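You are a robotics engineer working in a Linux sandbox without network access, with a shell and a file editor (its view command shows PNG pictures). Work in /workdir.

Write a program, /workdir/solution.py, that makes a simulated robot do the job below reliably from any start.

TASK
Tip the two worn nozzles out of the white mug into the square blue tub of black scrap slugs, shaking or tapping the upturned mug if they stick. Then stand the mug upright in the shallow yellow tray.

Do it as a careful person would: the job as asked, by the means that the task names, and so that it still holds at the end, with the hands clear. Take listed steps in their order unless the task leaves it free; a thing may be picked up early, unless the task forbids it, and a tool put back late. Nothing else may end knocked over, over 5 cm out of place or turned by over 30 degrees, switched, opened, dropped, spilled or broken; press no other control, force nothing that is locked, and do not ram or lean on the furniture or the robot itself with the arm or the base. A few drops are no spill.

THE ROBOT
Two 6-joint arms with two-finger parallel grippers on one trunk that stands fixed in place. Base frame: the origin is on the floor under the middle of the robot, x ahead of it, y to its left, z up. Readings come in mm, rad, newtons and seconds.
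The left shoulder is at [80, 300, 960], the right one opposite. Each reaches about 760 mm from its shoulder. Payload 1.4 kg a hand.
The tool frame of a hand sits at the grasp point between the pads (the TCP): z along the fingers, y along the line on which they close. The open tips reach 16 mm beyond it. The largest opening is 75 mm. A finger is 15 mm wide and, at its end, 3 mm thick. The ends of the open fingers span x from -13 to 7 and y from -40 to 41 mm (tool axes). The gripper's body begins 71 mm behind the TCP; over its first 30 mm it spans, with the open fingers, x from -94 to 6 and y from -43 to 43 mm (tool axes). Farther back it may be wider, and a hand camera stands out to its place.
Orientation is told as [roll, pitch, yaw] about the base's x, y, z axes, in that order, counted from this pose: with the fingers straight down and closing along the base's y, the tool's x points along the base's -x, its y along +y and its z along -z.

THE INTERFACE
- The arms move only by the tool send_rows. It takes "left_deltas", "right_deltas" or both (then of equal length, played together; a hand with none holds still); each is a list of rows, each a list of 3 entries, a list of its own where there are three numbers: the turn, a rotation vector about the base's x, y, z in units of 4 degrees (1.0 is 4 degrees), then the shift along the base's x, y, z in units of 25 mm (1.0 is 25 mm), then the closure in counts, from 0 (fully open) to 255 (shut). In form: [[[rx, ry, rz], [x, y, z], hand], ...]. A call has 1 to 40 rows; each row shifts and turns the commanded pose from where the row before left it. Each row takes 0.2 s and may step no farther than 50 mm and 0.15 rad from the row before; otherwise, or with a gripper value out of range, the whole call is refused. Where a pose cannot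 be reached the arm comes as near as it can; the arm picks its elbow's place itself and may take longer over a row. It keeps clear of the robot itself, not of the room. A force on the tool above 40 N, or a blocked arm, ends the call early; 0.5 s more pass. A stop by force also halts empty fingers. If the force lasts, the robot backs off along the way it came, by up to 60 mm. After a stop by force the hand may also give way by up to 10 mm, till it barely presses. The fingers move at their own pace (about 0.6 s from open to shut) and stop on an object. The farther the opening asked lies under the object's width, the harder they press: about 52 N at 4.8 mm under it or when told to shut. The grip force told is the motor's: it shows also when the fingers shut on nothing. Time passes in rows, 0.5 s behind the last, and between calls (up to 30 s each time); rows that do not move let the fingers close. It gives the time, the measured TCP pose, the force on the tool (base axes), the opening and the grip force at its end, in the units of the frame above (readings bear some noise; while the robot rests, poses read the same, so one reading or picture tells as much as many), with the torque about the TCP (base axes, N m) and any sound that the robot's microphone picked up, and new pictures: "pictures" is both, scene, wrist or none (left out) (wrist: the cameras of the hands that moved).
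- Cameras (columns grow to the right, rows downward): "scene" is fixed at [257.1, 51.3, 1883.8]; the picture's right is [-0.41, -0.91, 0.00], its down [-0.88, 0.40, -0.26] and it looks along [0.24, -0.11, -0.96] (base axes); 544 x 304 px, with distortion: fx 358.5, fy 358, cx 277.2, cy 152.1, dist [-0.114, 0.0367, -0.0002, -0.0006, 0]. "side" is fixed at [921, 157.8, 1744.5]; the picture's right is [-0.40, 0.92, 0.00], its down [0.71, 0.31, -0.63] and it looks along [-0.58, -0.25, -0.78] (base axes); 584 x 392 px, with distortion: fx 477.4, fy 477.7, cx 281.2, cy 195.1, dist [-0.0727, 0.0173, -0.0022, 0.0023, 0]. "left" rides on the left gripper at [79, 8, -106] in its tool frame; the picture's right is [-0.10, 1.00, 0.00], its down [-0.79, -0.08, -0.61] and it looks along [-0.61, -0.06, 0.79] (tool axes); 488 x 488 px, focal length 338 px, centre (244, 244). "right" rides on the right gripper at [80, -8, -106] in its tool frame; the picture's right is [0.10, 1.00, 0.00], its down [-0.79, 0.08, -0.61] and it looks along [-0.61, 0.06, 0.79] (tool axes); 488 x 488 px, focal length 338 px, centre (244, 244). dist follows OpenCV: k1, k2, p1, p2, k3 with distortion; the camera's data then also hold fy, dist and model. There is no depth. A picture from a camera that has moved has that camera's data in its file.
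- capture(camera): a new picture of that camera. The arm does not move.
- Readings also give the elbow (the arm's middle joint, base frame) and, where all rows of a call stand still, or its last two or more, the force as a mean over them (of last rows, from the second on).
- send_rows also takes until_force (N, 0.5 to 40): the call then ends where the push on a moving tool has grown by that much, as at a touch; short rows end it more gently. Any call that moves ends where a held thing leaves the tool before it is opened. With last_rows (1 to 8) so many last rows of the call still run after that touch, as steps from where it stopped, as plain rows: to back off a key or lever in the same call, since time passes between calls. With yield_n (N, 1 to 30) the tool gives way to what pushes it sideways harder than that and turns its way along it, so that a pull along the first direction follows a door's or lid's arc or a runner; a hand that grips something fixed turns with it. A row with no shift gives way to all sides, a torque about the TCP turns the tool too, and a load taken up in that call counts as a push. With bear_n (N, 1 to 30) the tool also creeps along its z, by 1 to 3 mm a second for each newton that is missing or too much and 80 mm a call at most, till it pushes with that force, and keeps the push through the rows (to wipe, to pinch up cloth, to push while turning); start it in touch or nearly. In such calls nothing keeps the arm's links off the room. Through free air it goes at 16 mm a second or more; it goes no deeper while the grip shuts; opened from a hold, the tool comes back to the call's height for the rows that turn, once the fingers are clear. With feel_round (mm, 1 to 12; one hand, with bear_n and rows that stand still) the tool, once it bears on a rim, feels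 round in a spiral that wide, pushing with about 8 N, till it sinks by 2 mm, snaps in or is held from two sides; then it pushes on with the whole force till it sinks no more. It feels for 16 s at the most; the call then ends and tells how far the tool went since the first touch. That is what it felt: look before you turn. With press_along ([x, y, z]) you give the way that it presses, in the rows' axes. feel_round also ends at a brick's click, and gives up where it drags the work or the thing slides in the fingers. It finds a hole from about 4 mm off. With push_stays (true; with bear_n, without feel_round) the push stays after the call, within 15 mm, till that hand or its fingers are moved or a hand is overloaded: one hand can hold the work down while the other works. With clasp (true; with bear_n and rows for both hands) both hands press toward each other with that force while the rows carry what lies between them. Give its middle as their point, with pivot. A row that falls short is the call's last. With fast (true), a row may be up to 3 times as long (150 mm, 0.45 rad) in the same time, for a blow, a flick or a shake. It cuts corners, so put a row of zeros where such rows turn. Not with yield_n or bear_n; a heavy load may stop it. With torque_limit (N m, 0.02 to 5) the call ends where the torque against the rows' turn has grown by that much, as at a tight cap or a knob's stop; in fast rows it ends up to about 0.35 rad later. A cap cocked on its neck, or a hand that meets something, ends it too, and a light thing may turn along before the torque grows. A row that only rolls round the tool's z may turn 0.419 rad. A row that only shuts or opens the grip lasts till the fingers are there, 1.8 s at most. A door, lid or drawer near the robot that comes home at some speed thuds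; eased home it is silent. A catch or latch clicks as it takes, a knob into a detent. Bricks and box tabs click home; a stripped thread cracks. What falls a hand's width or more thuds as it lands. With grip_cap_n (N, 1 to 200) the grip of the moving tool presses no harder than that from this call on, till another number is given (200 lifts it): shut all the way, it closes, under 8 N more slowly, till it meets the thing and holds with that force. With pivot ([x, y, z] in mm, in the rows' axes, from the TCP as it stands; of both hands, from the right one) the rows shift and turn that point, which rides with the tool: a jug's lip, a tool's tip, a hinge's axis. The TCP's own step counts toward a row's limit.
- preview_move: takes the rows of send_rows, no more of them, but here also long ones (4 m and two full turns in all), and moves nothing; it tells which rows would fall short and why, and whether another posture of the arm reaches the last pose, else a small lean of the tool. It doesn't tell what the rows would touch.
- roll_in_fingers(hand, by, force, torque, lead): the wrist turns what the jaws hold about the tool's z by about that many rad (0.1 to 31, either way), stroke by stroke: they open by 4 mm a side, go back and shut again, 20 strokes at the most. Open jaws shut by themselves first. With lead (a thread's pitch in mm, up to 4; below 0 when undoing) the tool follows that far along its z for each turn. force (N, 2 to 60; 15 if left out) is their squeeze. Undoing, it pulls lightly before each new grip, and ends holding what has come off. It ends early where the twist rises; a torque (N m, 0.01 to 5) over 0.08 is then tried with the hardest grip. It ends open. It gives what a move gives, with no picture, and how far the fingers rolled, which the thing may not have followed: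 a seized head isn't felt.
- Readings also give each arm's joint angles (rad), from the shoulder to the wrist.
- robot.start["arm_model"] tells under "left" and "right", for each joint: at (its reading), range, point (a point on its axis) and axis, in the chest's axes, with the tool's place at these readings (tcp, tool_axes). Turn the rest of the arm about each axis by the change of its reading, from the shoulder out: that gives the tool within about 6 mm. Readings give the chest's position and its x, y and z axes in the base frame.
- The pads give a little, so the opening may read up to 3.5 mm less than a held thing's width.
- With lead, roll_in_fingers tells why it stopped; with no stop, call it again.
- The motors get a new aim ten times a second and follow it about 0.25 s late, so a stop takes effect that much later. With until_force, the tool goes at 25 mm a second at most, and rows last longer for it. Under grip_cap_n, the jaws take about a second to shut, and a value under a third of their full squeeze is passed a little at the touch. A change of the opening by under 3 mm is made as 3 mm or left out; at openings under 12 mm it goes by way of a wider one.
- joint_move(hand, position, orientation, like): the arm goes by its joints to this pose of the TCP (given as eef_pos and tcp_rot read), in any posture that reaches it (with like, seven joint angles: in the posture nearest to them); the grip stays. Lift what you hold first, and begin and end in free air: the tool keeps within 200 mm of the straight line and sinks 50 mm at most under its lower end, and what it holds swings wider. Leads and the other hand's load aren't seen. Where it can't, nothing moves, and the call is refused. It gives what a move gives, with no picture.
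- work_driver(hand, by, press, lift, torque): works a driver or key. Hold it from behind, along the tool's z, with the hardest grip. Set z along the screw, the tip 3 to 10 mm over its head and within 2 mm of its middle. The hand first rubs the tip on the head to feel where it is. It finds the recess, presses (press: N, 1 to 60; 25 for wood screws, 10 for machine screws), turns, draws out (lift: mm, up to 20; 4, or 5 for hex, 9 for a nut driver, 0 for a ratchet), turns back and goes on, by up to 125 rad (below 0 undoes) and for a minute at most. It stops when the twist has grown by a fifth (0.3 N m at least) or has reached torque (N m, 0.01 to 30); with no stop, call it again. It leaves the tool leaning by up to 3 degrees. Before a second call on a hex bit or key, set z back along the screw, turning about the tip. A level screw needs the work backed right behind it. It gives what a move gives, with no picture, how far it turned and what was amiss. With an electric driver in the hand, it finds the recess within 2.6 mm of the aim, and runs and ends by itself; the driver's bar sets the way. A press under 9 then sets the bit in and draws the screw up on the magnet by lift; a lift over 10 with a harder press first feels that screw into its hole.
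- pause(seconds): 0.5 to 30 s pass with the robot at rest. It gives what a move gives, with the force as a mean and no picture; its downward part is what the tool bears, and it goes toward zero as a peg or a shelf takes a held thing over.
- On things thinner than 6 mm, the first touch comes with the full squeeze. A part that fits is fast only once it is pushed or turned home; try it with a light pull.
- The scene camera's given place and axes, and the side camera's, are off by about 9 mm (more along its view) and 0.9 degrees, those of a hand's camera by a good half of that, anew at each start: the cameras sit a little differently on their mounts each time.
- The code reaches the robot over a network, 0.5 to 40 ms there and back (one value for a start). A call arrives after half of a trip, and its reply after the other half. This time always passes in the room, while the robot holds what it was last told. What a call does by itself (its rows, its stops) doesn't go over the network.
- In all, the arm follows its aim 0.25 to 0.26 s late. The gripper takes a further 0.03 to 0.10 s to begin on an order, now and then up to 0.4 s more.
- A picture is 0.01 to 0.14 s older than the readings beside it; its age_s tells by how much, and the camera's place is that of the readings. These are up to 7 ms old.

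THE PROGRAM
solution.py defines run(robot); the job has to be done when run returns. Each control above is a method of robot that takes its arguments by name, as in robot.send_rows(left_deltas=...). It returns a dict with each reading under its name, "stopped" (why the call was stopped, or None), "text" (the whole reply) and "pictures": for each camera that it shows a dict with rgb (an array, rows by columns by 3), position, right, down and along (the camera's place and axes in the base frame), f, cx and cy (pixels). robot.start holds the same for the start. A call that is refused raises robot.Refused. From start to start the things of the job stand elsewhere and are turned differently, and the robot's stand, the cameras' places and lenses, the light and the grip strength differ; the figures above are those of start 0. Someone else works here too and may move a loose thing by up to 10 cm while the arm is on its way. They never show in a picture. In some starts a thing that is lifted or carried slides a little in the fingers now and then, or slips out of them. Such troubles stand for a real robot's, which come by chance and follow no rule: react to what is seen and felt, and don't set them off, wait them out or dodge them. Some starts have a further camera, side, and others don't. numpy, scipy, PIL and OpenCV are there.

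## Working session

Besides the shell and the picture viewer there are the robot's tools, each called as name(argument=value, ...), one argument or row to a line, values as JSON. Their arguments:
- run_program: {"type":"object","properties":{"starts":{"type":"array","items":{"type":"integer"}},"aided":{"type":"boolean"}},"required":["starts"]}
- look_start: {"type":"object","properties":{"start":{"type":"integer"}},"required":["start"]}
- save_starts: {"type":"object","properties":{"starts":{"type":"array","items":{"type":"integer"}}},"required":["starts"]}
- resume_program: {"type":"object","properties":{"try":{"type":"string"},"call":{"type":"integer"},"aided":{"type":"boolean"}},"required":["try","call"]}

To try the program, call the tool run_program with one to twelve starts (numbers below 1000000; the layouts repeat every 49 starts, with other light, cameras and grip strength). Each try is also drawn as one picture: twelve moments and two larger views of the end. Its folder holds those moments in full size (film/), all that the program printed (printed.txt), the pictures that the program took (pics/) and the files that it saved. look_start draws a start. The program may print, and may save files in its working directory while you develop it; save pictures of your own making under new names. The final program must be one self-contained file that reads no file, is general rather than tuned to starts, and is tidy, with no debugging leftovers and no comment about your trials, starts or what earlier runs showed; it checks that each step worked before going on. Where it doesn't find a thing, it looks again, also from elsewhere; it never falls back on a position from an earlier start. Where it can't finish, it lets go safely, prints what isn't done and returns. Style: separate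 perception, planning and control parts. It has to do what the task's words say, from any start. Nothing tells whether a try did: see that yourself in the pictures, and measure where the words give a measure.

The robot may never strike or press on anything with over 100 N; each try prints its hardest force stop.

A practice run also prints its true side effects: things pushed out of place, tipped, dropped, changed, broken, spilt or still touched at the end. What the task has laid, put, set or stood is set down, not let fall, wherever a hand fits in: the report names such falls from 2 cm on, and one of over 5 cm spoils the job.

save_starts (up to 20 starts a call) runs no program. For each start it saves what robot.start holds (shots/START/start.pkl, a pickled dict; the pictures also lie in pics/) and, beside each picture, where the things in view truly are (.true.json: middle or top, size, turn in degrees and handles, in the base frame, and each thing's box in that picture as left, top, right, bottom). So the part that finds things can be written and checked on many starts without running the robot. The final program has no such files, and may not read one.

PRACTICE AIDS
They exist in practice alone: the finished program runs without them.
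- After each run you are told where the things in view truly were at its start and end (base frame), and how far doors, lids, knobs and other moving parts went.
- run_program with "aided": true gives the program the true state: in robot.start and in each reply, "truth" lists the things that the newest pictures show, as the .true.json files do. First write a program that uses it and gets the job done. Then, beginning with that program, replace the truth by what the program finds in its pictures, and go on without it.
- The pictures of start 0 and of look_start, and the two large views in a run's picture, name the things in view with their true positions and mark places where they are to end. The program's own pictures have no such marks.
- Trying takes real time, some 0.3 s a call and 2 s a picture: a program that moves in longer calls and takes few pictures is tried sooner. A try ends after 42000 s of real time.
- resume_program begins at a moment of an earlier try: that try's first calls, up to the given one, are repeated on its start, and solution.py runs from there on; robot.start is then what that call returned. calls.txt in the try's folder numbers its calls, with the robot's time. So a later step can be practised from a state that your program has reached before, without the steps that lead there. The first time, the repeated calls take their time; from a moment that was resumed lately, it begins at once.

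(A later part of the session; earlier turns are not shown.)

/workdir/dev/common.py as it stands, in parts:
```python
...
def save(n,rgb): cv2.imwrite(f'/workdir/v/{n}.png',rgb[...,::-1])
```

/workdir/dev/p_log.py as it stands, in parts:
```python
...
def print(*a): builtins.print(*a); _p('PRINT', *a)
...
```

run_program(
  starts=[1000,31415,777001],
)

```text
start 1000: the program ran to its end; ended at 108 s after 67 calls; force stops 0; side effects: none; picture: runs/037_start1000/film.png
truly, at the start (base frame, mm): mug middle [502.0, 258.0, 907.0], turned 180.0 degrees; slug tub middle [513.0, -70.0, 895.0], turned 22.0 degrees; flush nozzle middle [535.0, 258.0, 877.0], turned -90.0 degrees; flush nozzle middle [505.0, 258.0, 877.0], turned -90.0 degrees; count tray top [520.0, 123.0, 864.0], turned -90.0 degrees; hexagon slug middle [477.0, -99.0, 871.0], turned -163.0 degrees; spline slug middle [508.0, -112.0, 885.0], turned 83.0 degrees; cross slug middle [542.0, -104.0, 871.0], turned -65.0 degrees; round slug middle [483.0, -64.0, 871.0], turned 127.0 degrees; square slug middle [517.0, -76.0, 871.0], turned -174.0 degrees; counting tray middle [520.0, 123.0, 875.0], turned -90.0 degrees; round slug middle [557.0, -69.0, 871.0], turned -43.0 degrees; wire cutter three length handwheel middle [327.0, 40.0, 787.0], turned to 0.0 degrees (shut 0.0, open 360.0); star slug middle [496.0, -33.0, 871.0], turned -161.0 degrees; oval slug middle [533.0, -43.0, 871.0], turned -71.0 degrees; shop rag middle [650.0, -410.0, 687.0], its own corners [[563.0, -331.0, 686.0], [562.0, -491.0, 686.0], [739.0, -499.0, 686.0], [738.0, -322.0, 686.0]], 99% lying open
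truly, at the end (base frame, mm): mug middle [499.0, 132.0, 911.0], turned 159.0 degrees; slug tub middle [513.0, -70.0, 895.0], turned 22.0 degrees; flush nozzle middle [513.0, -14.0, 873.0], turned -169.0 degrees; spline slug middle [508.0, -112.0, 885.0], turned 83.0 degrees; hexagon slug middle [477.0, -99.0, 871.0], turned -163.0 degrees; clover slug middle [509.0, -114.0, 871.0], turned 90.0 degrees; counting tray middle [520.0, 123.0, 875.0], turned -90.0 degrees
truly, parts that move: wire cutter three length handwheel turns from 0 (shut) to 360 (open) degrees: 0 at the start, 0 to 0 on the way, 0 at the end; wire cutter three toggle clamp turns from 0 (shut) to 72 (open) degrees: -0 at the start, -0 to -0 on the way, -0 at the end; wire cutter three clamp arm turns from 0 (shut) to 72 (open) degrees: 1 at the start, 1 to 1 on the way, 1 at the end; wire cutter three clamp pad slides from 0 (shut) to 2 (open) mm: -0 at the start, -0 to -0 on the way, -0 at the end
Done: both nozzles are in the tub and the mug stands in the tray.

start 31415: the program ran to its end; ended at 112 s after 67 calls; force stops 0; side effects: none; picture: runs/037_start31415/film.png
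truly, at the start (base frame, mm): mug middle [534.0, 160.0, 907.0], turned 180.0 degrees; slug tub middle [488.0, -179.0, 895.0], turned -172.0 degrees; flush nozzle middle [567.0, 160.0, 877.0], turned -90.0 degrees; flush nozzle middle [537.0, 160.0, 877.0], turned -90.0 degrees; count tray top [552.0, 25.0, 864.0], turned -90.0 degrees; oval slug middle [462.0, -200.0, 871.0], turned 94.0 degrees; round slug middle [446.0, -169.0, 871.0], turned 123.0 degrees; star slug middle [495.0, -219.0, 871.0], turned 5.0 degrees; square slug middle [485.0, -172.0, 871.0], turned -9.0 degrees; cross slug middle [468.0, -139.0, 871.0], turned 101.0 degrees; round slug middle [515.0, -192.0, 871.0], turned -67.0 degrees; spline slug middle [503.0, -139.0, 885.0], turned -112.0 degrees; hexagon slug middle [530.0, -160.0, 871.0], turned 2.0 degrees; wire cutter three length handwheel middle [327.0, 40.0, 787.0], turned to 0.0 degrees (shut 0.0, open 360.0); counting tray middle [552.0, 25.0, 875.0], turned -90.0 degrees; shop rag middle [650.0, -410.0, 687.0], its own corners [[563.0, -331.0, 686.0], [562.0, -491.0, 686.0], [739.0, -499.0, 686.0], [738.0, -322.0, 686.0]], 99% lying open
truly, at the end (base frame, mm): mug middle [517.0, 42.0, 911.0], turned 136.0 degrees; slug tub middle [488.0, -179.0, 895.0], turned -172.0 degrees; flush nozzle middle [424.0, -131.0, 874.0], turned -139.0 degrees; flush nozzle middle [543.0, -134.0, 880.0], turned 137.0 degrees; count tray top [552.0, 25.0, 864.0], turned -90.0 degrees; oval slug middle [462.0, -200.0, 871.0], turned 94.0 degrees; star slug middle [495.0, -219.0, 871.0], turned 5.0 degrees; round slug middle [446.0, -169.0, 871.0], turned 123.0 degrees; square slug middle [485.0, -172.0, 871.0], turned -9.0 degrees; round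 slug middle [515.0, -192.0, 871.0], turned -67.0 degrees; cross slug middle [468.0, -139.0, 871.0], turned 101.0 degrees; spline slug middle [503.0, -139.0, 885.0], turned -112.0 degrees; hexagon slug middle [530.0, -160.0, 871.0], turned 2.0 degrees
truly, parts that move: wire cutter three length handwheel turns from 0 (shut) to 360 (open) degrees: 0 at the start, 0 to 0 on the way, 0 at the end; wire cutter three toggle clamp turns from 0 (shut) to 72 (open) degrees: -0 at the start, -0 to -0 on the way, -0 at the end; wire cutter three clamp arm turns from 0 (shut) to 72 (open) degrees: 1 at the start, 1 to 1 on the way, 1 at the end; wire cutter three clamp pad slides from 0 (shut) to 2 (open) mm: -0 at the start, -0 to -0 on the way, -0 at the end
Done: both nozzles are in the tub and the mug stands in the tray.

start 777001: the program ran to its end; ended at 165 s after 105 calls; force stops 0; side effects: none; picture: runs/037_start777001/film.png
truly, at the start (base frame, mm): mug middle [552.0, 254.0, 907.0], turned 180.0 degrees; slug tub middle [495.0, -110.0, 895.0], turned 176.0 degrees; flush nozzle middle [585.0, 254.0, 877.0], turned -90.0 degrees; flush nozzle middle [555.0, 254.0, 877.0], turned -90.0 degrees; count tray top [500.0, 91.0, 864.0], turned 102.0 degrees; star slug middle [494.0, -150.0, 871.0], turned -7.0 degrees; oval slug middle [465.0, -125.0, 871.0], turned 83.0 degrees; round slug middle [519.0, -128.0, 871.0], turned -79.0 degrees; round slug middle [456.0, -91.0, 871.0], turned 111.0 degrees; square slug middle [494.0, -103.0, 871.0], turned -21.0 degrees; wire cutter three length handwheel middle [377.0, 90.0, 787.0], turned to 0.0 degrees (shut 0.0, open 360.0); counting tray middle [500.0, 91.0, 875.0], turned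 102.0 degrees; hexagon slug middle [540.0, -100.0, 871.0], turned -10.0 degrees; cross slug middle [484.0, -67.0, 871.0], turned 89.0 degrees; spline slug middle [518.0, -74.0, 885.0], turned -123.0 degrees; shop rag middle [700.0, -360.0, 687.0], its own corners [[613.0, -281.0, 686.0], [612.0, -441.0, 686.0], [789.0, -449.0, 686.0], [788.0, -272.0, 686.0]], 99% lying open
truly, at the end (base frame, mm): mug middle [464.0, 108.0, 911.0], turned 145.0 degrees; slug tub middle [495.0, -110.0, 895.0], turned 176.0 degrees; flush nozzle middle [461.0, -93.0, 888.0], turned 33.0 degrees; flush nozzle middle [435.0, -88.0, 884.0], turned -94.0 degrees; star slug middle [494.0, -150.0, 871.0], turned -7.0 degrees; oval slug middle [465.0, -125.0, 871.0], turned 83.0 degrees; round slug middle [519.0, -128.0, 871.0], turned -79.0 degrees; round slug middle [456.0, -92.0, 871.0], turned 111.0 degrees; square slug middle [494.0, -103.0, 871.0], turned -21.0 degrees
truly, parts that move: wire cutter three length handwheel turns from 0 (shut) to 360 (open) degrees: 0 at the start, 0 to 0 on the way, -0 at the end; wire cutter three toggle clamp turns from 0 (shut) to 72 (open) degrees: -0 at the start, -0 to -0 on the way, -0 at the end; wire cutter three clamp arm turns from 0 (shut) to 72 (open) degrees: 1 at the start, 1 to 1 on the way, 1 at the end; wire cutter three clamp pad slides from 0 (shut) to 2 (open) mm: -0 at the start, -0 to -0 on the way, -0 at the end
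Starting afresh: the left arm did not finish a move: stopped in row 6 (left hand): the held thing left the tool; the commanded pose is now the measured one
Starting afresh: the left arm did not finish a move: stopped in row 6 (left hand): the held thing left the tool; the commanded pose is now the measured one
Done: both nozzles are in the tub and the mug stands in the tray.
```

```bash
cd /workdir/runs; python - <<'E'
from PIL import Image
import glob
W=Image.new('RGB',(1500,1000))
W.paste(Image.open(sorted(glob.glob('037_start1000/pics/*_right.png'))[-1]).convert('RGB'),(0,0))
W.paste(Image.open('037_start777001/film.png').convert('RGB').resize((1000,781)),(500,0))
W.save('/workdir/dev/v.png')
# last look at the mug in all twelve
W=Image.new('RGB',(360*4,360*3))
for k,d in enumerate(sorted(glob.glob('034_*')+glob.glob('037_*'))):
    W.paste(Image.open(sorted(glob.glob(d+'/pics/*_left.png'))[-1]).convert('RGB').resize((360,360)),(360*(k%4),360*(k//4)))
W.save('/workdir/dev/v2.png')
E
python - <<'E'
import numpy as np
D={40:((548,-128,-79),[(619,-166),(544,-125)]),41:((559,-166,132),[(560,-87),(561,-83)]),42:((412,-173,-125),[(472,-182),(392,-229)]),43:((491,-208,86),[(556,-156),(434,-189)]),44:((501,-217,-35),[(484,-160),(558,-186)]),45:((500,-145,-64),[(558,-178)]),46:((530,-254,-90),[(591,-310),(496,-193)]),47:((449,-129,-114),[(519,-91),(373,-151)]),48:((530,-180,-90),[(579,-117),(483,-225)]),1000:((513,-70,22),[(513,-14)]),31415:((488,-179,-172),[(424,-131),(543,-134)]),777001:((495,-110,176),[(461,-93),(435,-88)])}
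for k,((x,y,a),N) in D.items():
    a=np.radians(a); R=np.array([[np.cos(a),np.sin(a)],[-np.sin(a),np.cos(a)]])
    print(k,[int(np.abs(R@(np.array(n)-[x,y])).max()) for n in N],end='; ')
E
md5sum /workdir/solution.py; cat /workdir/runs/037_start777001/printed.txt
```

```text
40 [62, 3]; 41 [58, 60]; 42 [54, 57]; 43 [61, 58]; 44 [46, 58]; 45 [55]; 46 [61, 61]; 47 [63, 60]; 48 [63, 47]; 1000 [51]; 31415 [56, 60]; 777001 [35, 61]; 113dd547fe9b68a4a17bcb2e41d5cfdf  /workdir/solution.py
Starting afresh: the left arm did not finish a move: stopped in row 6 (left hand): the held thing left the tool; the commanded pose is now the measured one
Starting afresh: the left arm did not finish a move: stopped in row 6 (left hand): the held thing left the tool; the commanded pose is now the measured one
Done: both nozzles are in the tub and the mug stands in the tray.
```

View /workdir/dev/v.png

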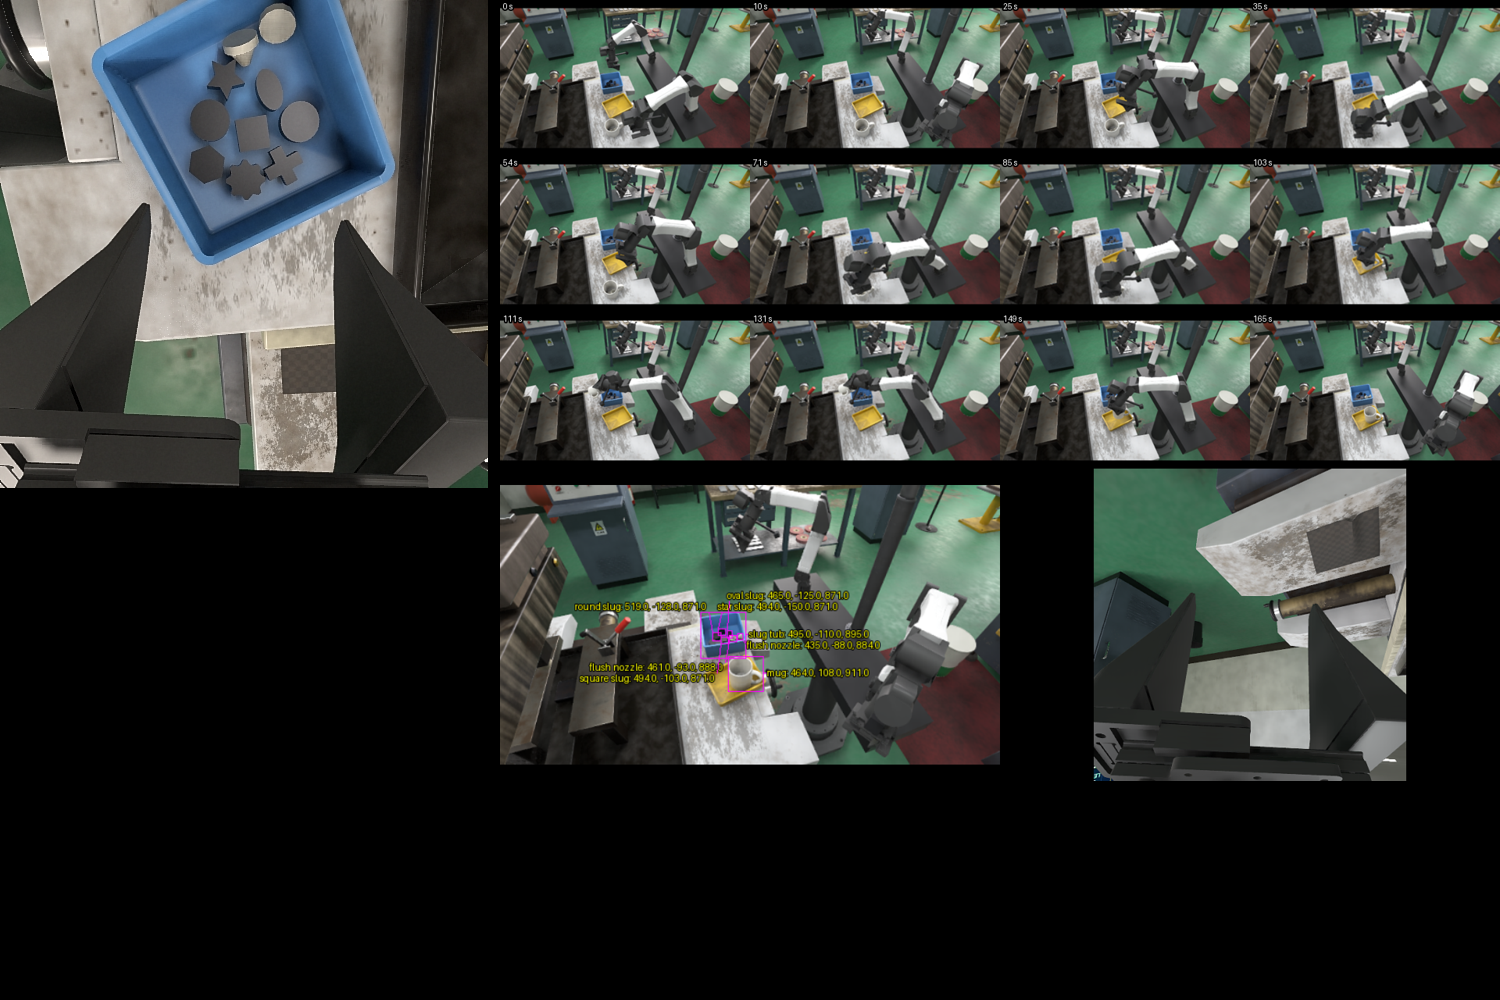

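View /workdir/dev/v2.png

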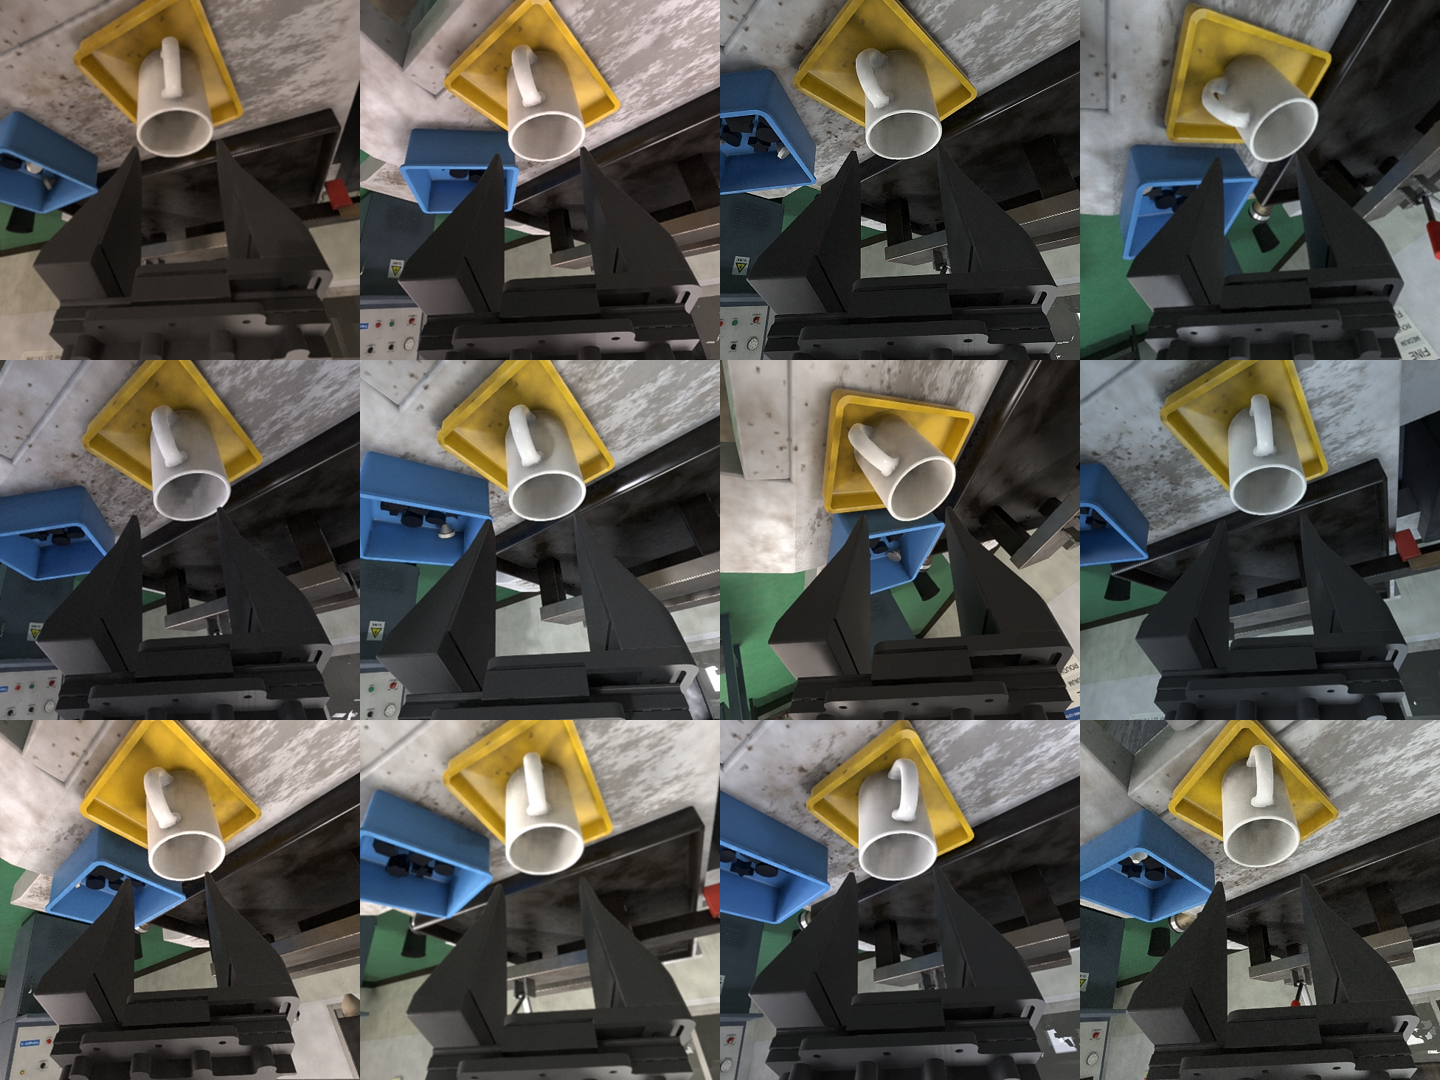

